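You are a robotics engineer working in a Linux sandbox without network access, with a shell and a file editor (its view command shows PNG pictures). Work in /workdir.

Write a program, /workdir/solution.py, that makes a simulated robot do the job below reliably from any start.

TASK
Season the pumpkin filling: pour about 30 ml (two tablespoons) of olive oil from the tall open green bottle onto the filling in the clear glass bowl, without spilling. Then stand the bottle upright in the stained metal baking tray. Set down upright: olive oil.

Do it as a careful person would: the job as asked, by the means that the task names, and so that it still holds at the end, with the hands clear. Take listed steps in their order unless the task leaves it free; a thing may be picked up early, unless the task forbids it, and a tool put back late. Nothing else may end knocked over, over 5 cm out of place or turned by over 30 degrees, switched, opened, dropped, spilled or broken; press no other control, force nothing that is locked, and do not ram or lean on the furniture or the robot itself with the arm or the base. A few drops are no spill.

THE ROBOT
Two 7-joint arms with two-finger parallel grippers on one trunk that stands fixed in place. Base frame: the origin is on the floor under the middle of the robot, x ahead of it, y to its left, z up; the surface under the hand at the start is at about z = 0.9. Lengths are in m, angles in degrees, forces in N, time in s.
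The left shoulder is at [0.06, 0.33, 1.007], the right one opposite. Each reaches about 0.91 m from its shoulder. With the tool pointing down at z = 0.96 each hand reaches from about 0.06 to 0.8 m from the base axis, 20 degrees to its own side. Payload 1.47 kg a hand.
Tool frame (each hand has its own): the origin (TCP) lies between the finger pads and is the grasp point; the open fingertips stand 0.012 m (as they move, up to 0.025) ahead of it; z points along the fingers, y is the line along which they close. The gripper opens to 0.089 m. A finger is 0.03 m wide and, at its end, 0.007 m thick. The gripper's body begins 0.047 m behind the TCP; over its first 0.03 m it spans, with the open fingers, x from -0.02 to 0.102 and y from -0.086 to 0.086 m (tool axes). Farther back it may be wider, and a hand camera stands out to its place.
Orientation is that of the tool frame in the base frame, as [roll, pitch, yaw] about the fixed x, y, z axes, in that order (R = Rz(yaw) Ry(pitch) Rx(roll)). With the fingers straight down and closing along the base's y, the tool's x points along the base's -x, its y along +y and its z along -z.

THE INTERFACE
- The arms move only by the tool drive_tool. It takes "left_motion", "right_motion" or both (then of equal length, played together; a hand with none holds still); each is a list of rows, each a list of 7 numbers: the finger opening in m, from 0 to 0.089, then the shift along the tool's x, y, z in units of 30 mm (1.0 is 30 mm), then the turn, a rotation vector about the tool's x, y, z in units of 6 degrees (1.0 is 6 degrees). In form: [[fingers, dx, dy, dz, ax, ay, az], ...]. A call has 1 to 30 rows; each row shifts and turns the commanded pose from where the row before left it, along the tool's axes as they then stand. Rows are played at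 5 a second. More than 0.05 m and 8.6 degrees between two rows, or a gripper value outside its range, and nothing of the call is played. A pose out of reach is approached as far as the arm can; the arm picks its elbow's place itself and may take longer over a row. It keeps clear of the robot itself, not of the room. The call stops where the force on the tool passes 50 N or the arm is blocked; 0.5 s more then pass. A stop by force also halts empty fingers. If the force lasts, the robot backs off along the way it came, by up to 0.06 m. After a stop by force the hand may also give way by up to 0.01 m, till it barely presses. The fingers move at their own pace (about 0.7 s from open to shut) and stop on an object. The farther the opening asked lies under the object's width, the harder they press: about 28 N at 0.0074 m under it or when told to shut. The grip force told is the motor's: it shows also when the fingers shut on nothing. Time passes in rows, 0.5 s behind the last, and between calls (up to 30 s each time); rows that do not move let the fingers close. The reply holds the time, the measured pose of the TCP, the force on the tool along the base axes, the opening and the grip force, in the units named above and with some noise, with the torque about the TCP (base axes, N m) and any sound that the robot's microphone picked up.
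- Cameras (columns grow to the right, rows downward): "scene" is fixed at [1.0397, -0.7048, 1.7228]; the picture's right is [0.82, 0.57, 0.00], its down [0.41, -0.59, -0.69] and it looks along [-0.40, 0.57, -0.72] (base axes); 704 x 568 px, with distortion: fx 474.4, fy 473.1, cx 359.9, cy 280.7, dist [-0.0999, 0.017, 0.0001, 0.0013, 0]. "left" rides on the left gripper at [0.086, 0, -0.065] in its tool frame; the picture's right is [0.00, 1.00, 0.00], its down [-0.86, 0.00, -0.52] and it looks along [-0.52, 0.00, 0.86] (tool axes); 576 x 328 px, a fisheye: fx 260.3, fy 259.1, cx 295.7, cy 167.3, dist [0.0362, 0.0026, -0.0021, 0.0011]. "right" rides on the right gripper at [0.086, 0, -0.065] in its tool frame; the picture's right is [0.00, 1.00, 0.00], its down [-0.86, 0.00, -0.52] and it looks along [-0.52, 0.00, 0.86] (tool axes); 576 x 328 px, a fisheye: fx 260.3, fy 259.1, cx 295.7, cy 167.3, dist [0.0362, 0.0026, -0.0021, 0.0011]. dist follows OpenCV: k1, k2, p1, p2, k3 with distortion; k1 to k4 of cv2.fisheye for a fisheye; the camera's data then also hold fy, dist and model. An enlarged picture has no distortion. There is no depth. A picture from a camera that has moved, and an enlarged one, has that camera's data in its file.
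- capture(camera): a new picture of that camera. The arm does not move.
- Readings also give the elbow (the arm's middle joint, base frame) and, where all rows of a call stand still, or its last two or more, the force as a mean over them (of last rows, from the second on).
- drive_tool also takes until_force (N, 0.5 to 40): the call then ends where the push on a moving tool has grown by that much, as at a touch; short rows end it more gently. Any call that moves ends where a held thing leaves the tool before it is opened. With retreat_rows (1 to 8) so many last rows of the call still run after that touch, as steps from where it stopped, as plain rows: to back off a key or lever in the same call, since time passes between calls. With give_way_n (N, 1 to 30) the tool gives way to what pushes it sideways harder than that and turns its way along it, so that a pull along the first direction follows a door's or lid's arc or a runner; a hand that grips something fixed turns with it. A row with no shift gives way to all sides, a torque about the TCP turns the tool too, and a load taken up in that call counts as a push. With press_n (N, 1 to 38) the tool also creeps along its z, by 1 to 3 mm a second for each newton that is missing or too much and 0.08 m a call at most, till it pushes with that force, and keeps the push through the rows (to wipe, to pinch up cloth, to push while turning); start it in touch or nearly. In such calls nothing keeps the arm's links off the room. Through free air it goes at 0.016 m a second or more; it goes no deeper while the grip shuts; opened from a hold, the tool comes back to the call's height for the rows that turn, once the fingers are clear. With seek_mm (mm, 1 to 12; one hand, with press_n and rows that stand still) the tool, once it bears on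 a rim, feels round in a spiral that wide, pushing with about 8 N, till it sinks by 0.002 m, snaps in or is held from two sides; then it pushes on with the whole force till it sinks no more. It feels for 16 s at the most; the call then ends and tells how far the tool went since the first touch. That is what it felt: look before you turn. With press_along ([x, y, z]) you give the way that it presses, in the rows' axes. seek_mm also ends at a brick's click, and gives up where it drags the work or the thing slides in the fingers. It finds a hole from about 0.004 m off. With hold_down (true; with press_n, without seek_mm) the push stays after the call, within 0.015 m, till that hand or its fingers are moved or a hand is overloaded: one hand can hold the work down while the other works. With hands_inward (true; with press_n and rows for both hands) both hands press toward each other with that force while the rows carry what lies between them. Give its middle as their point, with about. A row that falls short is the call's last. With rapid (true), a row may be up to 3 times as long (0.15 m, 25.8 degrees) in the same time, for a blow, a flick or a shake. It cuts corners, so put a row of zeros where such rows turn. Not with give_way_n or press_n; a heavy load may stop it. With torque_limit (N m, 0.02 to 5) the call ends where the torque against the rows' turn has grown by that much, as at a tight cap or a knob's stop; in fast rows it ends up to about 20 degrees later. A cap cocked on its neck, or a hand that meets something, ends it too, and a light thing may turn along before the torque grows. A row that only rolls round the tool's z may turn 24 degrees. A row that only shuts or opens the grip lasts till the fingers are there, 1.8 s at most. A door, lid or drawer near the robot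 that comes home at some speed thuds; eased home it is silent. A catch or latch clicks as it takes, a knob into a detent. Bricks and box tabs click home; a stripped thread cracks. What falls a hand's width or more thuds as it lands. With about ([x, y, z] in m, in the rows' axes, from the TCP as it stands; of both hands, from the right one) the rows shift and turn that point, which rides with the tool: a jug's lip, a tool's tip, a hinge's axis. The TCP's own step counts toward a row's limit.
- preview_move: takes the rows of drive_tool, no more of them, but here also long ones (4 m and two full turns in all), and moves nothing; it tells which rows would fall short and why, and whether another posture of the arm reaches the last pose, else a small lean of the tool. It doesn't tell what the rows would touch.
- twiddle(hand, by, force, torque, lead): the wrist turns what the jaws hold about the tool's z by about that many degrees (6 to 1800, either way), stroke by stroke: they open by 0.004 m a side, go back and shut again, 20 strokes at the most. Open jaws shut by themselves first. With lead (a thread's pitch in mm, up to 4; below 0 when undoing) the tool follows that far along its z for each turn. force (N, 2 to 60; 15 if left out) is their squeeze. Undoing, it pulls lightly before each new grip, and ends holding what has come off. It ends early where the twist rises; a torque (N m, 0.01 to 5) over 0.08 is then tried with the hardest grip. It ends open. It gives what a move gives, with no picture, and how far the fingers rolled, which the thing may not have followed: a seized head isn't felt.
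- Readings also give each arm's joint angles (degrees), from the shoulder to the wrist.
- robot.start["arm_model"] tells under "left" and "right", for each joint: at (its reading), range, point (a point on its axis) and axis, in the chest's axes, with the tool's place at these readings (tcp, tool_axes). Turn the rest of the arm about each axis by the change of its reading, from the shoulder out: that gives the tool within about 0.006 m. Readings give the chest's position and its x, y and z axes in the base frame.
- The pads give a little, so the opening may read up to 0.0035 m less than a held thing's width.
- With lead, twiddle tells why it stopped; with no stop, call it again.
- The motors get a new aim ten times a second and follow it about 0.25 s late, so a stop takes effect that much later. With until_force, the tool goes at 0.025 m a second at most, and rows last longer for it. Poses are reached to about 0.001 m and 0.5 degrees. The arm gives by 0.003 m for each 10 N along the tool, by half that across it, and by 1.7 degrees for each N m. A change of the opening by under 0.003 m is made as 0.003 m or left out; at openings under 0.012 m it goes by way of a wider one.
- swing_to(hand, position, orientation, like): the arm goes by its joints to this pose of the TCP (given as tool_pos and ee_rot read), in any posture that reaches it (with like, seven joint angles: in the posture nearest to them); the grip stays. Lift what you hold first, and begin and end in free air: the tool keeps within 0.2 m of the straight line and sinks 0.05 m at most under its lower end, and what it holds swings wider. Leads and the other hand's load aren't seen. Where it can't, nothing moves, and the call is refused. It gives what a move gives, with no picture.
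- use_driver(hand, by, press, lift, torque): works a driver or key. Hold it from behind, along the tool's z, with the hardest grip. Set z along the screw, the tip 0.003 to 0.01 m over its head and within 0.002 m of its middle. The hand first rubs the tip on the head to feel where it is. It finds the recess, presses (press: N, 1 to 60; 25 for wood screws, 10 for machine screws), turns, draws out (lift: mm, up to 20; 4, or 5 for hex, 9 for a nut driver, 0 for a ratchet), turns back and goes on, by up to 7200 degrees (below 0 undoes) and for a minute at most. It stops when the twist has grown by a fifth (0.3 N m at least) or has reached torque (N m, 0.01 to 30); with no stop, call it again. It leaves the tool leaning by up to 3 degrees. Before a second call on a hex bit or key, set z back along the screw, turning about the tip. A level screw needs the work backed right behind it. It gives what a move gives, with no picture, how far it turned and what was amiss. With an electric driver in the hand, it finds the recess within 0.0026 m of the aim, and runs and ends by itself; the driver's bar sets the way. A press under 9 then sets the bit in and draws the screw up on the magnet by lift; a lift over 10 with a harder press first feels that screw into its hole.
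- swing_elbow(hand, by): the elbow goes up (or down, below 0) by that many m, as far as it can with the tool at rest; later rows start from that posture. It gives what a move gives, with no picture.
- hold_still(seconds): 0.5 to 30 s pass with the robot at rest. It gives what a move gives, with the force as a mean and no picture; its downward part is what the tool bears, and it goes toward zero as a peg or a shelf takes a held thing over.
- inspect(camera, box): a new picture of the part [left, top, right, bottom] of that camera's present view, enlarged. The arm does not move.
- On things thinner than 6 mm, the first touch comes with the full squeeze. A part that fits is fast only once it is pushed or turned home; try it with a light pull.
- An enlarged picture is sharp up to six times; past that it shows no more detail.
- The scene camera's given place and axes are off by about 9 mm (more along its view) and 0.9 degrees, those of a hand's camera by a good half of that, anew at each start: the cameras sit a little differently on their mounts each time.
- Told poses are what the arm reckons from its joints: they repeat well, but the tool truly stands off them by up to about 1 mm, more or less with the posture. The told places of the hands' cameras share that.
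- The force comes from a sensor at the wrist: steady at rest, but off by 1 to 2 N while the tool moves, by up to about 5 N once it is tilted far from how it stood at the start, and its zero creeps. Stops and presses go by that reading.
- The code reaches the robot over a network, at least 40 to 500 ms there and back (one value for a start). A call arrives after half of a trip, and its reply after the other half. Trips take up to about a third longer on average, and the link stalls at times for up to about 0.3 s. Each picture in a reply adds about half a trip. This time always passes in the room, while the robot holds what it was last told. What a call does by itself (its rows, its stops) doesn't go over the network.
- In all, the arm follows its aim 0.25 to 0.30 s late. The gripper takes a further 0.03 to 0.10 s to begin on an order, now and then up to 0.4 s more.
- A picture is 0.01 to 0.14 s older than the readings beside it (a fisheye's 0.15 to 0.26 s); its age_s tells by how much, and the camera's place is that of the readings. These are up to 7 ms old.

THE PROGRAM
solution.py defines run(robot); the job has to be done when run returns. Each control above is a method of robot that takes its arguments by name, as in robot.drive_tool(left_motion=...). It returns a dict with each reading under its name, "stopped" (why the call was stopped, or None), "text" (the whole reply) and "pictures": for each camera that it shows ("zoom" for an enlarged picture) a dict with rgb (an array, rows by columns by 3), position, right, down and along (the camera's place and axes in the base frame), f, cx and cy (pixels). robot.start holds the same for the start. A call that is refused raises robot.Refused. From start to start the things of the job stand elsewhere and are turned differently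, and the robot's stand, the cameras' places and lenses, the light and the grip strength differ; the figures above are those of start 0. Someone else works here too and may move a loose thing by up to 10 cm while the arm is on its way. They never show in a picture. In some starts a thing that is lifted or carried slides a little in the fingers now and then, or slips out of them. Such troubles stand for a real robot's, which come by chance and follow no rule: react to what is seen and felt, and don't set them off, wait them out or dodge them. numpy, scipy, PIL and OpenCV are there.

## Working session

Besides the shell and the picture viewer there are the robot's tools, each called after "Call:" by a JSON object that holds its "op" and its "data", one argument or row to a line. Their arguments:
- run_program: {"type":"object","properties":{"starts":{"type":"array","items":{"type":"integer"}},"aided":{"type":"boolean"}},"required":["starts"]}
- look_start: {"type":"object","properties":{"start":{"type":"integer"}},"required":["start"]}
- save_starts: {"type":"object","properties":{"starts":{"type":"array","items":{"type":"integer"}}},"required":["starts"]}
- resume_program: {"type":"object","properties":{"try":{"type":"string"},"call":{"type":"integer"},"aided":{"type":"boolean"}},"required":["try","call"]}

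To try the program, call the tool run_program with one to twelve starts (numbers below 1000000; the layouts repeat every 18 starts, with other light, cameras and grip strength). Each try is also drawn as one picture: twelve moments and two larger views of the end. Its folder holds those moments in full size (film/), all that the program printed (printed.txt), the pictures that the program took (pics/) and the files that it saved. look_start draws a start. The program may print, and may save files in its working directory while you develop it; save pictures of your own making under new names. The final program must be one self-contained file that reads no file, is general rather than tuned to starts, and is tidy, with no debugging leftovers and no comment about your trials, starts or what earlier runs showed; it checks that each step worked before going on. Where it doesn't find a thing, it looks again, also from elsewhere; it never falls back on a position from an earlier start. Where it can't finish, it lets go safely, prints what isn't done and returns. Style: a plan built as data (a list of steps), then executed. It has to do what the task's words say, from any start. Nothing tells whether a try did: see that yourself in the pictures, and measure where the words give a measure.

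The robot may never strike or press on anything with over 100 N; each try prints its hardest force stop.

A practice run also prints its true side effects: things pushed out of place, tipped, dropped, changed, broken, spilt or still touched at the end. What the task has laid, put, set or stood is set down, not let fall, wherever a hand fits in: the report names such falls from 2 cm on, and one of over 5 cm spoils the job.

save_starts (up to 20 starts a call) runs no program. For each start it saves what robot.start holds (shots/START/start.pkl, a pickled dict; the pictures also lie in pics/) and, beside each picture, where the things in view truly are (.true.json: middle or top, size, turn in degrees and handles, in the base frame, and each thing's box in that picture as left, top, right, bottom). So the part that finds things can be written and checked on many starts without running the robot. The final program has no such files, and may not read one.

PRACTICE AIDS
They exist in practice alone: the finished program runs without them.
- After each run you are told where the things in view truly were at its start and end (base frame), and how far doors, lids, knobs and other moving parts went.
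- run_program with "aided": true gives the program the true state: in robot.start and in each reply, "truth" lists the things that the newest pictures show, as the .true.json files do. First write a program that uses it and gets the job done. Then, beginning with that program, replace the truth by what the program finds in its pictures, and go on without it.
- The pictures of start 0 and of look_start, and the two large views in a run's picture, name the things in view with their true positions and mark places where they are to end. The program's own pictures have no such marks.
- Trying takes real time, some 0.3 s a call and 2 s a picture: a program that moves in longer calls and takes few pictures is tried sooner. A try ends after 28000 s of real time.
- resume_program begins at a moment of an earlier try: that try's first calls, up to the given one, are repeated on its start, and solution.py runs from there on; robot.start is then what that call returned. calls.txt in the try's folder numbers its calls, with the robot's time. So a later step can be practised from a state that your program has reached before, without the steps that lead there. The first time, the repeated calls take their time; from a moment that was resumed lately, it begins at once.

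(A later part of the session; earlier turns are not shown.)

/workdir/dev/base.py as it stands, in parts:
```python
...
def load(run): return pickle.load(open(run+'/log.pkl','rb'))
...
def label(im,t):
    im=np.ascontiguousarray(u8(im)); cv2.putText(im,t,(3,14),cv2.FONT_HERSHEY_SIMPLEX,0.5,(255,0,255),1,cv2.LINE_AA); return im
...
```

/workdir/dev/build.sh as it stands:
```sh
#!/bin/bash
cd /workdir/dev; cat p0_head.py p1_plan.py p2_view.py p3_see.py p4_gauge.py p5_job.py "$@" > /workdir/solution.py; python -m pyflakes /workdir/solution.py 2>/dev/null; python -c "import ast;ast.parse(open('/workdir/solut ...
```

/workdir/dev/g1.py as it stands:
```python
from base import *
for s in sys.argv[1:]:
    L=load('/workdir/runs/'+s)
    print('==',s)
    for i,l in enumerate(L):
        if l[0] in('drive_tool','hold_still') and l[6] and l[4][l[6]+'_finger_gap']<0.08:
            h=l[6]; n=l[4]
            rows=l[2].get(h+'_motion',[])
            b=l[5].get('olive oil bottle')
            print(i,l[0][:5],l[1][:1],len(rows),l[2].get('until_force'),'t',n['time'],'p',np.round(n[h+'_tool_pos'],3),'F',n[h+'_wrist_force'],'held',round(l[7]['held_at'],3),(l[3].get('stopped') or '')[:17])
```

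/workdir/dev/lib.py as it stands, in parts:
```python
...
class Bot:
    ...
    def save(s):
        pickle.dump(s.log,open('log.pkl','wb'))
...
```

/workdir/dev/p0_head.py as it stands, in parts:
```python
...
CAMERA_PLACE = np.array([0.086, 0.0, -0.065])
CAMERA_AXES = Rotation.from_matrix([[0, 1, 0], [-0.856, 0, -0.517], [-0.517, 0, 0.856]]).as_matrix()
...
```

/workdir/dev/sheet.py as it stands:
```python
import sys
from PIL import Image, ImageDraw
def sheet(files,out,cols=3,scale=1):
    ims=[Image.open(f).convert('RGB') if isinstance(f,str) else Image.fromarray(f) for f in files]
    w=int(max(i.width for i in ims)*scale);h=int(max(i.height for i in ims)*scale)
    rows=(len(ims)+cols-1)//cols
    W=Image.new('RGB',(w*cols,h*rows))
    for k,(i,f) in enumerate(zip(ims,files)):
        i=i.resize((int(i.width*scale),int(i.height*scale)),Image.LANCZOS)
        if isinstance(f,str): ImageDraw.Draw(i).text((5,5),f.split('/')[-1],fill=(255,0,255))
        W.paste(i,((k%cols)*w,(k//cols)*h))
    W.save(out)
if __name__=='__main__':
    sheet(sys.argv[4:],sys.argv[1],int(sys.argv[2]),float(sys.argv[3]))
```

View /workdir/runs/028_start425/film.png

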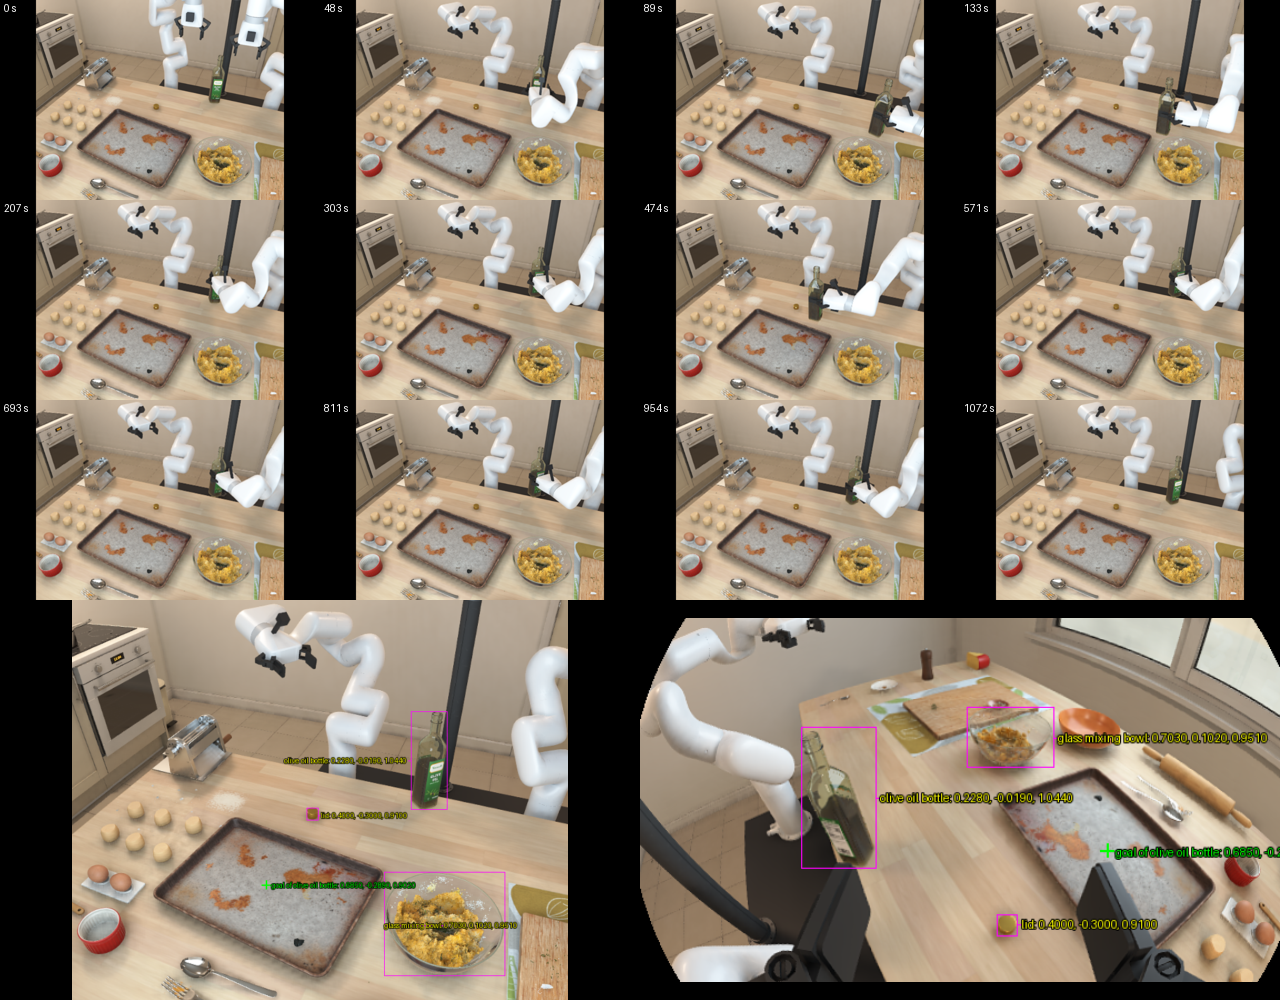

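```bash
cd /workdir/dev; cat p4_gauge.py; cat p2_view.py
```

```text
# ---------------------------------------------------------------- the bottle in the hand

LEVELS = np.arange(0.1, 0.188, 0.00025)
OIL_HALF = 0.0265
OIL_RIM = rounded_square(OIL_HALF, 0.012, 0.0013)
OIL_RIM = np.roll(OIL_RIM, len(OIL_RIM) // 4, axis=0)[:len(OIL_RIM) // 2]
RIM_WEIGHTS = np.select([OIL_RIM[:, 0] > OIL_HALF - 0.0002, OIL_RIM[:, 0] > 0.0145], [0.5, 1.0], 0.3)
# The edge has to show as a whole and also by its corners alone, which the top of a label does not reach.
RIM_WEIGHTS = np.column_stack([RIM_WEIGHTS, RIM_WEIGHTS * (np.abs(OIL_RIM[:, 1]) > 0.018)])


def held_axes(pose):
    """The axes of a bottle that the hand holds, as rows: ahead, left and up."""
    return np.array([pose[1][:, 2], -pose[1][:, 1], pose[1][:, 0]])


def fit_shoulder(view, axes, expected, doubt):
    """Where the camera is in the held bottle's frame, and how well the bottle's outline shows there (0 to 1)."""
    eye, doubt = expected, np.array(doubt)
    for blur, reach, step in ((1.4, 2.5 * doubt, (0.0005, 0.0005, 0.001)), (1.0, 0.0008, (0.0002, 0.0002, 0.0001))):
        slopes = view.slopes(blur)

        def score(eyes):
            outlines = view.eye + (bottle_sides(eyes, np.arange(0.16, 0.26, 0.0015)) - eyes[:, None, None]) @ axes
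            rows = view.project(outlines)[..., 1]
            weights = (rows > 2) * (rows < 0.8 * view.size[1]) * np.minimum(np.abs(np.gradient(rows, axis=2)), 8)
            shown = (evidence(view.edges(slopes, outlines), 0.7) * weights).sum((1, 2)) / (weights.sum((1, 2)) + 1)
            return shown - 0.01 * (((eyes - expected) / doubt) ** 2).sum(1)

        eye, clearness = search(score, eye, reach, step)
    return eye, clearness


def seeming_levels(eye):
    """At what heights the far edge of oil at LEVELS seems to lie, as the glass bends the line of sight."""
    seeming = np.arange(0.06, 0.22, 0.0005)
    slope = (eye[2] - seeming) / (OIL_HALF - eye[0])
    entry = eye[2] + slope * (BOTTLE_HALF + eye[0])
    return np.interp(LEVELS, seeming - slope * np.interp(entry, *GLASS_BEND), seeming)


def level_scores(view, axes, eye):
    """How well the far half of the oil's edge shows at each of LEVELS, looking in through the bottle's wall."""
    outlines, slopes = OIL_RIM + seeming_levels(eye)[:, None, None] * UP - eye, view.slopes(0.9)
    edges = [view.edges(slopes, view.eye + (outlines + [0, aside, 0]) @ axes)
             for aside in np.linspace(-0.0012, 0.0012, 7)]
    scores = ((evidence(2 * np.array(edges), 0.6) @ RIM_WEIGHTS).max(0) / RIM_WEIGHTS.sum(0)).min(1)
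    rise = LEVELS - LEVELS[:, None]
    just_above = np.where((rise > 0.0019) & (rise < 0.0054), scores - np.median(scores), 0).max(1)
    return scores - 0.4 * just_above  # The oil climbs the wall, and only the topmost of its edges counts.


class Gauge:
    """Reads from the hand's own camera at what height the bottle is held, and where the oil may stand in it."""

    def __init__(self, view, pose):
        """view and pose are those with the bottle gripped, but still standing."""
        axes, self.first_held_at = held_axes(pose), pose[0][2] - TABLE_Z
        expected = axes @ (view.eye - at(pose[0], TABLE_Z))
        self.first_eye, self.clearness = fit_shoulder(view, axes, expected, (0.004, 0.0015, 0.0015))

    def read(self, view, pose):
        """(the height at which the bottle is held, the scores of LEVELS), or None if no bottle shows."""
        axes = held_axes(pose)
        eye, clearness = fit_shoulder(view, axes, self.first_eye + 0.015 * UP, (0.0007, 0.0007, 0.02))
        if clearness < 0.38:
            return None
        return self.first_held_at + eye[2] - self.first_eye[2], level_scores(view, axes, eye)


def onset(level):
    """The tilt at which oil of a level begins to run over the lip."""
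    return ONSET_EMPTY - ONSET_PER_M * level


def flow(level, tilt):
    """The ml that one go at a tilt pours; the lip acts as a weir."""
    return FLOW_ML * np.maximum(tilt - onset(level), 0) ** FLOW_POWER


def tilt_for(level, amount):
    return onset(level) + (amount / FLOW_ML) ** (1 / FLOW_POWER)


class Oil:
    """The tilt of each go, and what the pictures showed of the oil before the first go and after each."""

    def __init__(self):
        self.tilts, self.sightings = [], [[]]

    def note_go(self, tilt):
        self.tilts.append(tilt)
        self.sightings.append([])

    def account(self):
        """The likeliest course of the level: (its height now, the ml poured, by how much it beats any other)."""
        shown = [np.sum(seen, axis=0) / max(len(seen), 1) * min(len(seen), 3) ** 0.5 for seen in self.sightings]
        total = shown[0] + 2.0 * LEVELS  # In doubt the bottle counts as the fuller one, which is tipped less.
        first, drop = LEVELS, LEVELS[:, None] - LEVELS
        for tilt, scores in zip(self.tilts, shown[1:]):
            expected = flow(LEVELS, tilt)[:, None] / ML_PER_M
            surprise = (drop - expected) / (0.0006 + 0.1 * expected)
            courses = total[:, None] - np.minimum(0.08 * surprise ** 2, 0.4) - (drop < -0.001)
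            total, first = courses.max(0) + scores, first[courses.argmax(0)]
        now = total.argmax()
        others = total[np.abs(LEVELS - LEVELS[now]) > 0.0025]
        return LEVELS[now], (first[now] - LEVELS[now]) * ML_PER_M, total[now] - others.max()


# ---------------------------------------------------------------- pictures

class View:
    """A picture, with its camera's geometry."""

    def __init__(self, picture):
        self.rgb = np.asarray(picture["rgb"], np.float32)
        self.eye = np.array(picture["position"], float)
        self.axes = np.array([picture[name] for name in ("right", "down", "along")], float)
        self.focal = np.array([picture["f"], picture.get("fy", picture["f"])], float)
        self.centre = np.array([picture["cx"], picture["cy"]], float)
        self.fisheye = picture.get("model") == "fisheye"
        self.distortion = picture.get("dist", [0.0] * 5)
        self.size = np.array(self.rgb.shape[1::-1])

    def project(self, points):
        """Pixels (column, row) of points; those behind the camera land far outside the picture."""
        x, y, z = np.moveaxis((np.asarray(points, float) - self.eye) @ self.axes.T, -1, 0)
        if self.fisheye:
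            radius = np.maximum(np.hypot(x, y), 1e-9)
            angle = np.arctan2(radius, z)
            scale = angle * np.polyval([*self.distortion[::-1], 1.0], angle ** 2) / radius
            flat, valid = np.stack([x * scale, y * scale], -1), angle < 1.05
        else:
            k1, k2, p1, p2, k3 = self.distortion
            x, y = x / np.maximum(z, 1e-6), y / np.maximum(z, 1e-6)
            square = x * x + y * y
            scale = np.polyval([k3, k2, k1, 1.0], square)
            flat = np.stack([x * scale + 2 * p1 * x * y + p2 * (square + 2 * x * x),
                             y * scale + 2 * p2 * x * y + p1 * (square + 2 * y * y)], -1)
            valid = square < 2.0
        return np.where(valid[..., None], flat * self.focal + self.centre, -1000.0)

    def sample(self, image, points):
        """An image of this view's size, read at points; zero outside the picture."""
        return read(image, self.project(points))

    def slopes(self, blur):
        """How the logarithm of the brightness changes along the columns and the rows, per width of blur."""
        smooth = cv2.GaussianBlur(np.log(self.rgb.sum(2) + 30), (0, 0), blur)
        return np.dstack(np.gradient(smooth)[::-1]) * np.float32(blur)

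    def edges(self, slopes, outline):
        """At each point of an outline that runs clockwise in the picture: how much brighter it is outside."""
        pixels = self.project(outline)
        along, slope = np.gradient(pixels, axis=-2), read(slopes, pixels)
        return (slope[..., 0] * along[..., 1] - slope[..., 1] * along[..., 0]) / (np.linalg.norm(along, axis=-1) + 1e-9)


def read(image, pixels):
    grid = pixels.astype(np.float32).reshape(-1, pixels.shape[-2], 2)
    values = np.concatenate([cv2.remap(image, part, None, cv2.INTER_LINEAR)
                             for part in np.array_split(grid, len(grid) // 30000 + 1)])
    return values.reshape(pixels.shape[:-1] + image.shape[2:])


def evidence(edges, against):
    """How surely edges are there (0 to 1); those that are darker outside count for the share against."""
    strength = np.tanh(edges / 0.1)
    return np.maximum(strength, -against * strength)


def grid(centre, reach, step):
    """Rows of evenly spaced values about a centre."""
    ticks = [middle + gap * np.arange(-round(far / gap), round(far / gap) + 1)
             for middle, far, gap in np.broadcast(centre, reach, step)]
    return np.stack(np.meshgrid(*ticks, indexing="ij"), -1).reshape(-1, len(ticks))


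def in_batches(score, rows):
    return np.concatenate([score(part) for part in np.array_split(rows, len(rows) // 1000 + 1)])


def search(score, centre, reach, step):
    """The best of a grid of candidates about a centre, and its score. score takes many candidates at once."""
    candidates = grid(centre, reach, step)
    scores = in_batches(score, candidates)
    return candidates[scores.argmax()], scores.max()


def rounded_square(half, corner, spacing):
    """Points round a level square with rounded corners, clockwise from above and from the middle of its +x side."""
    arc = [half - corner + corner * heading(angle) for angle in np.linspace(0, 90, 30)]
    quarter = np.array([[half, 0, 0], *arc, [0, half, 0]]) * [1, -1, 0]
    way = np.concatenate([[0], np.cumsum(np.linalg.norm(np.diff(quarter, axis=0), axis=1))])
    count = round(way[-1] / spacing)
    points = np.column_stack([np.interp((np.arange(count) + 0.5) * way[-1] / count, way, axis) for axis in quarter.T])
    return np.vstack([points @ turn(UP * np.pi / 2 * quarters) for quarters in range(4)])


def polyline(corners, spacing):
    """Points along straight lines between corners."""
    corners = np.array(corners, float)
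    return np.vstack([np.linspace(a, b, int(np.linalg.norm(b - a) / spacing) + 2)[1:-1]
                      for a, b in zip(corners, corners[1:])])


FINGER_EDGE = polyline([[0.015, -0.0537, -0.018], [0.015, -0.052, 0.011], [0.015, -0.0445, 0.011],
                        [-0.0145, -0.0445, 0.011], [-0.0145, -0.0445, -0.02]], 0.0015)
FINGER_EDGES = np.stack([FINGER_EDGE, FINGER_EDGE[::-1] * [1, -1, 1]])


class Mount:
    """How far a hand's camera sits from its told place (tool axes), judged by where it sees the open fingers.

    The brightest value that each pixel has ever had shows the dark fingers on a light ground.
    """

    def __init__(self, picture):
        self.brightest, self.offset, self.sharpness = np.asarray(picture["rgb"]), np.zeros(3), 0.09

    def learn(self, picture, pose):
        self.brightest = np.maximum(self.brightest, picture["rgb"])
        view, offset = View({**picture, "rgb": self.brightest}), np.zeros(3)
        for blur, reach, step in ((3.0, 0.02, 0.002), (1.5, 0.003, 0.0006), (1.0, 0.0006, 0.0002)):
            slopes = view.slopes(blur)

            def score(offsets):
                outlines = pose[0] + (FINGER_EDGES - offsets[:, None, None]) @ pose[1].T
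                return np.clip(view.edges(slopes, outlines), -0.05, 0.15).mean((1, 2))

            offset, sharpness = search(score, offset, reach, step)
        if sharpness > self.sharpness:
            self.offset, self.sharpness = offset, sharpness
```

```bash
cd /workdir/dev; cat > g3.py <<'E'
from base import *
def pict(f):
    d=json.load(open(f[:-4]+'.json')); d['rgb']=np.array(Image.open(f).convert('RGB')); return d
def pose_from(d):
    R=np.array([d[k] for k in('right','down','along')]).T@CAMERA_AXES
    return np.array(d['position'])-R@CAMERA_PLACE,R
if __name__=='__main__':
    run=sys.argv[1]; h=sys.argv[2]
    print(json.load(open(f'{run}/pics/000_{h}.json')))
    fs=sorted(glob.glob(f'{run}/pics/*_{h}.png'),key=lambda f:int(f.split('/')[-1].split('_')[0]))
    ims=[]
    for f in fs[int(sys.argv[3]):int(sys.argv[4])]:
        d=pict(f); p,R=pose_from(d)
        ims.append(label(cv2.resize(d['rgb'],(384,219)),f.split('/')[-1][:3]+' '+str(np.round(p,3))))
    while len(ims)%4: ims.append(ims[0]*0)
    Image.fromarray(np.vstack([np.hstack(ims[i:i+4]) for i in range(0,len(ims),4)])).save('/tmp/a.png')
E
python g3.py /workdir/runs/028_start425 left 3 27
```

```text
{'position': [0.2138, 0.1088, 1.3235], 'right': [0.0001, 1.0, -0.0019], 'down': [0.8565, 0.0009, 0.5162], 'along': [0.5162, -0.0016, -0.8565], 'f': 260.3, 'cx': 295.7, 'cy': 167.3, 'fy': 259.1, 'dist': [0.0362, 0.0026, -0.0021, 0.0011], 'model': 'fisheye', 'age_s': 0.169}
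```

View /tmp/a.png

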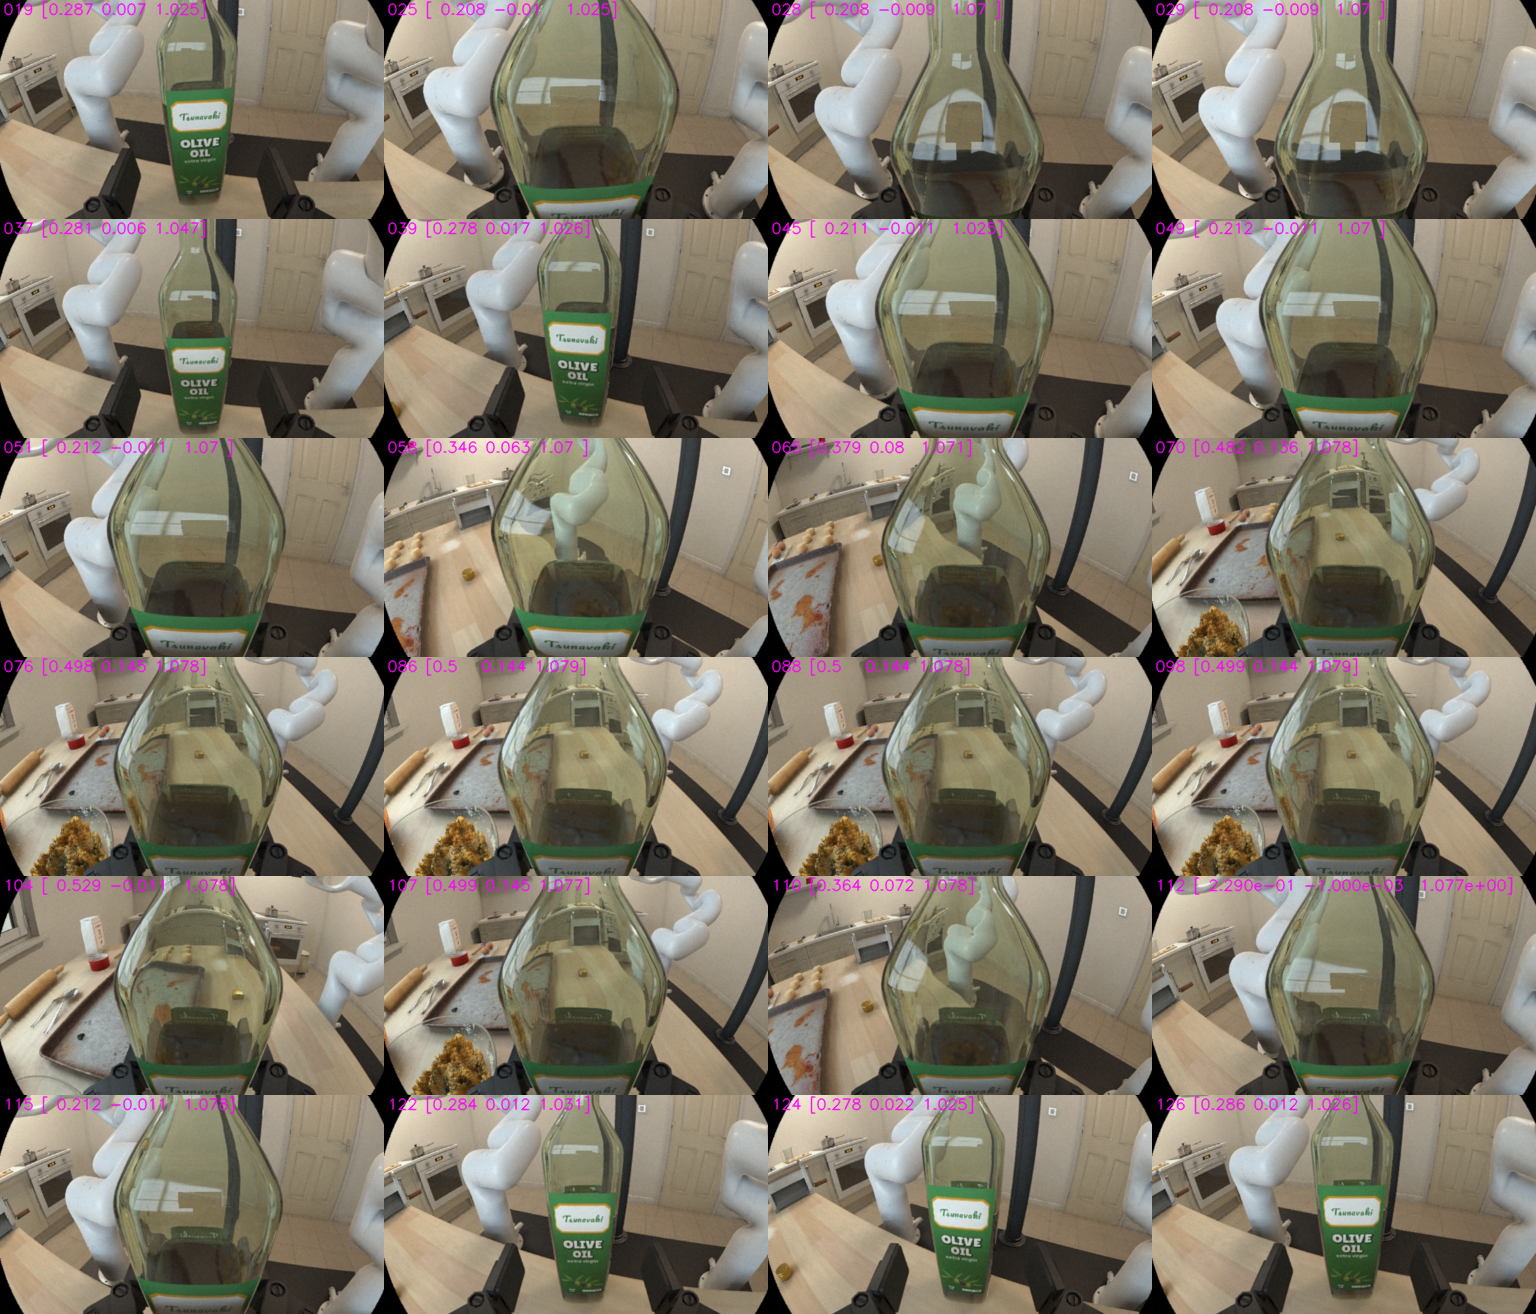

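```bash
cd /workdir/dev; echo "MOST_SETBACKS=4" > mode_short.py; ./build.sh aid2.py mode_short.py; python g3.py /workdir/runs/028_start12001 right 2 10; cp /tmp/a.png /tmp/b.png; python g3.py /workdir/runs/028_start12001 left 2 10; ls /workdir/runs/028_start12001/pics | grep png | tr '\n' ' '
```

```text
1417 /workdir/solution.py
{'position': [0.2748, -0.1516, 1.2744], 'right': [0.0005, 1.0, 0.0012], 'down': [0.8551, -0.0011, 0.5185], 'along': [0.5185, 0.0008, -0.8551], 'f': 260.3, 'cx': 295.7, 'cy': 167.3, 'fy': 259.1, 'dist': [0.0362, 0.0026, -0.0021, 0.0011], 'model': 'fisheye', 'age_s': 0.196}
{'position': [0.1938, 0.1523, 1.3577], 'right': [-0.0007, 1.0, 0.001], 'down': [0.8565, 0.0001, 0.5162], 'along': [0.5162, 0.0011, -0.8565], 'f': 260.3, 'cx': 295.7, 'cy': 167.3, 'fy': 259.1, 'dist': [0.0362, 0.0026, -0.0021, 0.0011], 'model': 'fisheye', 'age_s': 0.247}
000_left.png 000_right.png 000_scene.png 006_scene.png 007_right.png 008_left.png 009_zoom.png 010_zoom.png 012_zoom.png 013_zoom.png 018_right.png 021_right.png 027_right.png 031_right.png 037_right.png 041_right.png 043_right.png 044_scene.png 045_left.png 046_zoom.png 050_right.png 051_scene.png 052_left.png 053_zoom.png 057_right.png 058_scene.png 059_left.png 060_zoom.png 064_right.png 065_scene.png 066_left.png 067_zoom.png 074_right.png 076_right.png 077_scene.png 078_left.png 079_zoom.png 086_right.png 087_scene.png 088_left.png 092_right.png 093_scene.png 094_left.png 099_right.png 102_right.png 103_scene.png 104_left.png 
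```

Call:
{"op": "run_program", "data": {
  "starts": [425,12001],
  "aided": true
}}

```text
start 425: the program ran to its end; ended at 171 s after 109 calls; force stops 0; side effects: none; picture: runs/029_start425/film.png
truly, at the start (base frame, m): olive oil bottle middle [0.215, -0.009, 1.044], turned 108.0 degrees; glass mixing bowl middle [0.703, 0.102, 0.951], turned -90.0 degrees; baking tray top [0.685, -0.289, 0.902], turned -97.0 degrees; lid middle [0.4, -0.3, 0.91], turned -90.0 degrees
truly, at the end (base frame, m): olive oil bottle middle [0.68, -0.267, 1.046], turned 81.0 degrees; glass mixing bowl middle [0.703, 0.102, 0.951], turned -90.0 degrees; baking tray top [0.685, -0.289, 0.902], turned -97.0 degrees; stained baking tray middle [0.685, -0.289, 0.912], turned -97.0 degrees; piece of pasta dough middle [0.688, -0.595, 0.917]; piece of pasta dough middle [0.569, -0.58, 0.916]; burnt pumpkin scrap middle [0.796, -0.168, 0.904], turned -98.0 degrees; egg middle [0.816, -0.618, 0.928], turned 107.0 degrees; lid middle [0.4, -0.3, 0.91], turned -90.0 degrees; tablespoon middle [0.925, -0.26, 0.909], turned -86.0 degrees; piece of pasta dough middle [0.682, -0.689, 0.917]; piece of pasta dough middle [0.573, -0.683, 0.916]; china egg rest middle [0.815, -0.65, 0.907], turned -90.0 degrees; ramekin middle [0.94, -0.56, 0.923], turned -90.0 degrees; egg middle [0.816, -0.69, 0.928], turned 107.0 degrees
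Could not lift the bottle: the bottle has slid 26 mm down in the fingers.
Could not lift the bottle: the bottle has slipped from the grip.
L 154.3 m 0.67 n 7 held 128
L 148.0 m 0.47 n 1 held 131
Tipped to 87.2 degrees: 19 ml poured so far.
L 143.8 m 0.54 n 1 held 147
Tipped to 86.9 degrees: 31 ml poured so far.
Done: about 31 ml poured, and the bottle stands in the tray.
t 171.3 right

start 12001: the program ran to its end; ended at 171 s after 92 calls; force stops 0; side effects: none; picture: runs/029_start12001/film.png
truly, at the start (base frame, m): olive oil bottle middle [0.428, 0.041, 1.044], turned 2.0 degrees; glass mixing bowl middle [0.753, 0.152, 0.951], turned -90.0 degrees; baking tray top [0.725, -0.223, 0.902], turned -81.0 degrees; lid middle [0.45, -0.25, 0.91], turned -90.0 degrees
truly, at the end (base frame, m): olive oil bottle middle [0.711, -0.204, 1.046], turned -15.0 degrees; glass mixing bowl middle [0.753, 0.152, 0.951], turned -90.0 degrees; stained baking tray middle [0.725, -0.223, 0.912], turned -81.0 degrees; lid middle [0.45, -0.25, 0.91], turned -90.0 degrees; burnt pumpkin scrap middle [0.798, -0.077, 0.904], turned -82.0 degrees
truly, parts that move: pasta machine crank turns from 0 (shut) to 360 (open) degrees: 0 at the start, 0 to 0 on the way, 0 at the end; pasta machine geared roller turns from 0 (shut) to 360 (open) degrees: 0 at the start, 0 to 0 on the way, 0 at the end
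Could not grip the bottle: the bottle is not seen square between the fingers.
L 164.5 m 0.37 n 5 held 126
L 157.8 m 0.50 n 1 held 134
Tipped to 86.4 degrees: 20 ml poured so far.
L 155.0 m 0.46 n 1 held 141
Tipped to 86.0 degrees: 30 ml poured so far.
Done: about 30 ml poured, and the bottle stands in the tray.
t 170.4 right
```

```bash
cd /workdir/dev; cp good_v4.py ../solution.py; python g1.py 029_start425 | cut -c1-200
```

```text
== 029_start425
17 drive ['grip_bottle'] 1 None t 32.8 p [ 0.215 -0.007  1.025] F [-2.4, -1.8, 1.0] held 0.125 
19 drive ['lift_bottle'] 5 None t 35.6 p [ 0.216 -0.007  1.07 ] F [0.3, -0.2, -7.4] held 0.125 
20 hold_ ['lift_bottle'] 0 None t 36.9 p [ 0.216 -0.007  1.07 ] F [0.3, -0.2, -7.2] held 0.125 
23 drive ['release'] 15 4.0 t 41.4 p [ 0.216 -0.007  1.051] F [0.3, 0.1, -4.8] held 0.151 stopped in row 13
24 drive ['release'] 1 None t 42.3 p [ 0.216 -0.007  1.051] F [-0.2, -0.1, -2.6] held 0.151 
25 hold_ ['release'] 0 None t 43.6 p [ 0.216 -0.007  1.051] F [-0.1, 0.2, -1.1] held 0.151 
34 drive ['grip_bottle'] 1 None t 56.7 p [ 0.216 -0.006  1.026] F [0.6, -1.2, 0.2] held 0.151 
36 drive ['lift_bottle'] 5 None t 59.5 p [ 0.216 -0.006  1.072] F [0.7, -0.4, -0.5] held 0.126 
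37 hold_ ['lift_bottle'] 0 None t 60.9 p [ 0.216 -0.006  1.072] F [0.9, -0.3, -0.3] held 0.126 
39 hold_ ['release'] 0 None t 62.8 p [ 0.216 -0.006  1.072] F [0.8, -0.3, -0.3] held 0.173 
48 drive ['grip_bottle'] 1 None t 75.4 p [ 0.217 -0.006  1.025] F [0.4, -0.7, -0.1] held 0.173 
50 drive ['lift_bottle'] 5 None t 77.8 p [ 0.218 -0.006  1.07 ] F [0.2, -0.3, -6.8] held 0.125 
51 hold_ ['lift_bottle'] 0 None t 79.0 p [ 0.218 -0.006  1.07 ] F [0.2, -0.4, -7.0] held 0.125 
53 hold_ ['carry_to_bowl'] 0 None t 81.0 p [ 0.218 -0.006  1.07 ] F [0.1, -0.4, -6.9] held 0.125 
58 drive ['carry_to_bowl'] 8 4.0 t 90.0 p [0.37 0.03 1.07] F [0.1, -0.3, -7.1] held 0.125 
59 hold_ ['carry_to_bowl'] 0 None t 91.2 p [0.369 0.03  1.07 ] F [0.0, -0.1, -7.2] held 0.125 
64 drive ['carry_to_bowl'] 7 4.0 t 99.4 p [0.502 0.061 1.07 ] F [0.0, -0.4, -7.1] held 0.125 
65 hold_ ['carry_to_bowl'] 0 None t 100.7 p [0.502 0.061 1.07 ] F [0.0, -0.4, -7.1] held 0.125 
70 drive ['tip_bottle'] 1 None t 103.6 p [0.5   0.059 1.073] F [0.2, -0.5, -7.2] held 0.128 
71 drive ['tip_bottle'] 15 None t 107.3 p [0.534 0.066 1.06 ] F [-0.1, -0.5, -7.1] held 0.128 
72 drive ['tip_bottle'] 26 None t 113.3 p [0.5   0.059 1.072] F [0.1, -0.4, -6.7] held 0.128 
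73 hold_ ['pour'] 0 None t 114.6 p [0.5   0.059 1.072] F [0.2, -0.5, -6.7] held 0.128 
75 hold_ ['pour'] 0 None t 116.5 p [0.5   0.058 1.072] F [0.2, -0.5, -6.8] held 0.131 
80 drive ['tip_bottle'] 1 None t 119.5 p [0.501 0.059 1.076] F [0.3, -0.5, -6.8] held 0.131 
81 drive ['tip_bottle'] 15 None t 123.2 p [0.538 0.067 1.06 ] F [0.1, -0.4, -6.8] held 0.131 
82 drive ['tip_bottle'] 26 None t 129.2 p [0.5   0.058 1.076] F [0.0, -0.6, -7.8] held 0.131 
83 hold_ ['pour'] 0 None t 130.5 p [0.5   0.059 1.076] F [0.2, -0.5, -6.8] held 0.131 
87 drive ['carry_to_tray'] 2 None t 133.3 p [0.5   0.058 1.093] F [0.2, -0.3, -6.8] held 0.147 
88 drive ['carry_to_tray'] 8 4.0 t 140.4 p [ 0.576 -0.078  1.092] F [-0.3, -0.5, -7.1] held 0.147 
89 hold_ ['carry_to_tray'] 0 None t 141.6 p [ 0.576 -0.078  1.092] F [0.0, -0.4, -6.9] held 0.147 
91 drive ['carry_to_tray'] 8 4.0 t 149.3 p [ 0.652 -0.213  1.093] F [0.3, -0.4, -6.7] held 0.147 
92 hold_ ['carry_to_tray'] 0 None t 150.6 p [ 0.652 -0.213  1.093] F [0.1, -0.5, -6.9] held 0.147 
94 drive ['carry_to_tray'] 3 4.0 t 154.3 p [ 0.68  -0.265  1.093] F [0.0, -0.5, -7.3] held 0.148 
95 hold_ ['carry_to_tray'] 0 None t 155.6 p [ 0.68  -0.265  1.093] F [-0.1, -0.5, -7.0] held 0.148 
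99 drive ['set_down'] 21 4.0 t 161.4 p [ 0.68  -0.265  1.048] F [0.3, -0.3, -3.8] held 0.147 stopped in row 18
100 drive ['set_down'] 1 None t 162.4 p [ 0.68  -0.265  1.048] F [0.2, -0.5, -2.4] held 0.147 
101 hold_ ['set_down'] 0 None t 163.7 p [ 0.68  -0.265  1.048] F [0.1, -0.6, -1.1] held 0.147 
```

```bash
cd /workdir; cat > solution.py <<'E'
def run(robot):
    s=robot.start
    print({k:v for k,v in s.items() if k.startswith('left') or k=='time'})
    for _ in range(2):
        r=robot.hold_still(seconds=0.6); print(r['left_mean force'],r['left_moment'])
E
```

```text
(no output)
```

Call:
{"op": "resume_program", "data": {
  "try": "028_start425",
  "call": 35
}}

```text
start 425: the program ran to its end; ended at 58 s after 2 calls; force stops 0; side effects: none; picture: runs/030_start425/film.png
truly, at the start (base frame, m): olive oil bottle middle [0.215, -0.009, 1.044], turned 108.0 degrees; glass mixing bowl middle [0.703, 0.102, 0.951], turned -90.0 degrees; baking tray top [0.685, -0.289, 0.902], turned -97.0 degrees; lid middle [0.4, -0.3, 0.91], turned -90.0 degrees
truly, at the end (base frame, m): olive oil bottle middle [0.214, -0.007, 1.044], turned 103.0 degrees; glass mixing bowl middle [0.703, 0.102, 0.951], turned -90.0 degrees; baking tray top [0.685, -0.289, 0.902], turned -97.0 degrees; lid middle [0.4, -0.3, 0.91], turned -90.0 degrees
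{'time': 55.0, 'left_tool_pos': [0.2129, -0.0089, 1.0249], 'left_ee_rot': [-65.4, -89.8, 83.5], 'left_wrist_force': [-6.0, -0.9, -1.1], 'left_mean force': [-6.02, -0.81, -1.15], 'left_moment': [-0.05, 0.21, 0.1], 'left_finger_gap': 0.0887, 'left_grip_force': 0.0, 'left_joint angles': [53.4, 18.7, -25.3, 117.3, 61.2, 123.9, -146.5], 'left_elbow': [0.1609, 0.232, 1.2689]}
[-6.04, -0.78, -1.13] [-0.05, 0.21, 0.12]
[-6.04, -0.76, -1.13] [-0.04, 0.2, 0.13]
```

Call:
{"op": "resume_program", "data": {
  "try": "028_start425",
  "call": 39
}}

```text
start 425: the program ran to its end; ended at 64 s after 2 calls; force stops 0; side effects: oil bottle is still touched; picture: runs/031_start425/film.png
truly, at the start (base frame, m): olive oil bottle middle [0.215, -0.009, 1.044], turned 108.0 degrees; glass mixing bowl middle [0.703, 0.102, 0.951], turned -90.0 degrees; baking tray top [0.685, -0.289, 0.902], turned -97.0 degrees; lid middle [0.4, -0.3, 0.91], turned -90.0 degrees
truly, at the end (base frame, m): olive oil bottle middle [0.213, -0.009, 1.069], turned 107.0 degrees; glass mixing bowl middle [0.703, 0.102, 0.951], turned -90.0 degrees; baking tray top [0.685, -0.289, 0.902], turned -97.0 degrees; lid middle [0.4, -0.3, 0.91], turned -90.0 degrees
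{'time': 61.1, 'left_tool_pos': [0.2132, -0.009, 1.0702], 'left_ee_rot': [18.3, -90.0, -0.2], 'left_wrist_force': [-6.1, -0.7, -8.4], 'left_mean force': [-6.05, -0.66, -8.31], 'left_moment': [-0.08, 0.29, 0.13], 'left_finger_gap': 0.0612, 'left_grip_force': 28.0, 'left_joint angles': [52.8, 13.7, -25.0, 116.2, 62.8, 125.7, -139.8], 'left_elbow': [0.1479, 0.251, 1.2799]}
[-6.06, -0.61, -8.31] [-0.07, 0.25, 0.16]
[-6.03, -0.6, -8.34] [-0.07, 0.27, 0.16]
```

Call:
{"op": "resume_program", "data": {
  "try": "028_start425",
  "call": 86
}}

```text
start 425: the program ran to its end; ended at 137 s after 2 calls; force stops 0; side effects: spilled 23 ml or g; spilled 10 ml, which were soaked up; oil bottle is still touched; something was spilt; picture: runs/032_start425/film.png
truly, at the start (base frame, m): olive oil bottle middle [0.215, -0.009, 1.044], turned 108.0 degrees; glass mixing bowl middle [0.703, 0.102, 0.951], turned -90.0 degrees; baking tray top [0.685, -0.289, 0.902], turned -97.0 degrees; lid middle [0.4, -0.3, 0.91], turned -90.0 degrees
truly, at the end (base frame, m): olive oil bottle middle [0.598, 0.197, 1.096], turned -168.0 degrees; glass mixing bowl middle [0.703, 0.101, 0.951], turned -90.0 degrees; baking tray top [0.685, -0.289, 0.902], turned -97.0 degrees; pumpkin filling middle [0.699, 0.101, 0.932]; wooden spice dish middle [0.833, 0.327, 0.932], turned -90.0 degrees; bamboo chopping board middle [0.775, 0.417, 0.912], turned -90.0 degrees; leaf print tea towel middle [0.755, 0.461, 0.901], its own corners [[0.443, 0.654, 0.901], [0.468, 0.234, 0.901], [1.067, 0.269, 0.901], [1.042, 0.688, 0.901]], 100% lying open; lid middle [0.4, -0.3, 0.91], turned -90.0 degrees; burnt pumpkin scrap middle [0.796, -0.168, 0.904], turned -98.0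 degrees
{'time': 134.0, 'left_tool_pos': [0.5984, 0.1972, 1.0772], 'left_ee_rot': [91.5, -89.7, 11.6], 'left_wrist_force': [-2.1, -0.6, -3.2], 'left_mean force': [-2.04, -0.62, -3.17], 'left_moment': [0.52, 0.19, 0.32], 'left_finger_gap': 0.0612, 'left_grip_force': 26.7, 'left_joint angles': [29.3, 18.7, -47.1, 115.6, 98.8, 100.8, -127.8], 'left_elbow': [0.1899, 0.301, 1.2729]}
[-2.07, -0.63, -3.2] [0.5, 0.18, 0.31]
[-2.06, -0.59, -3.25] [0.5, 0.18, 0.31]
```

```bash
cd /workdir/dev; cp good_v4.py ../solution.py
```

```text
(no output)
```

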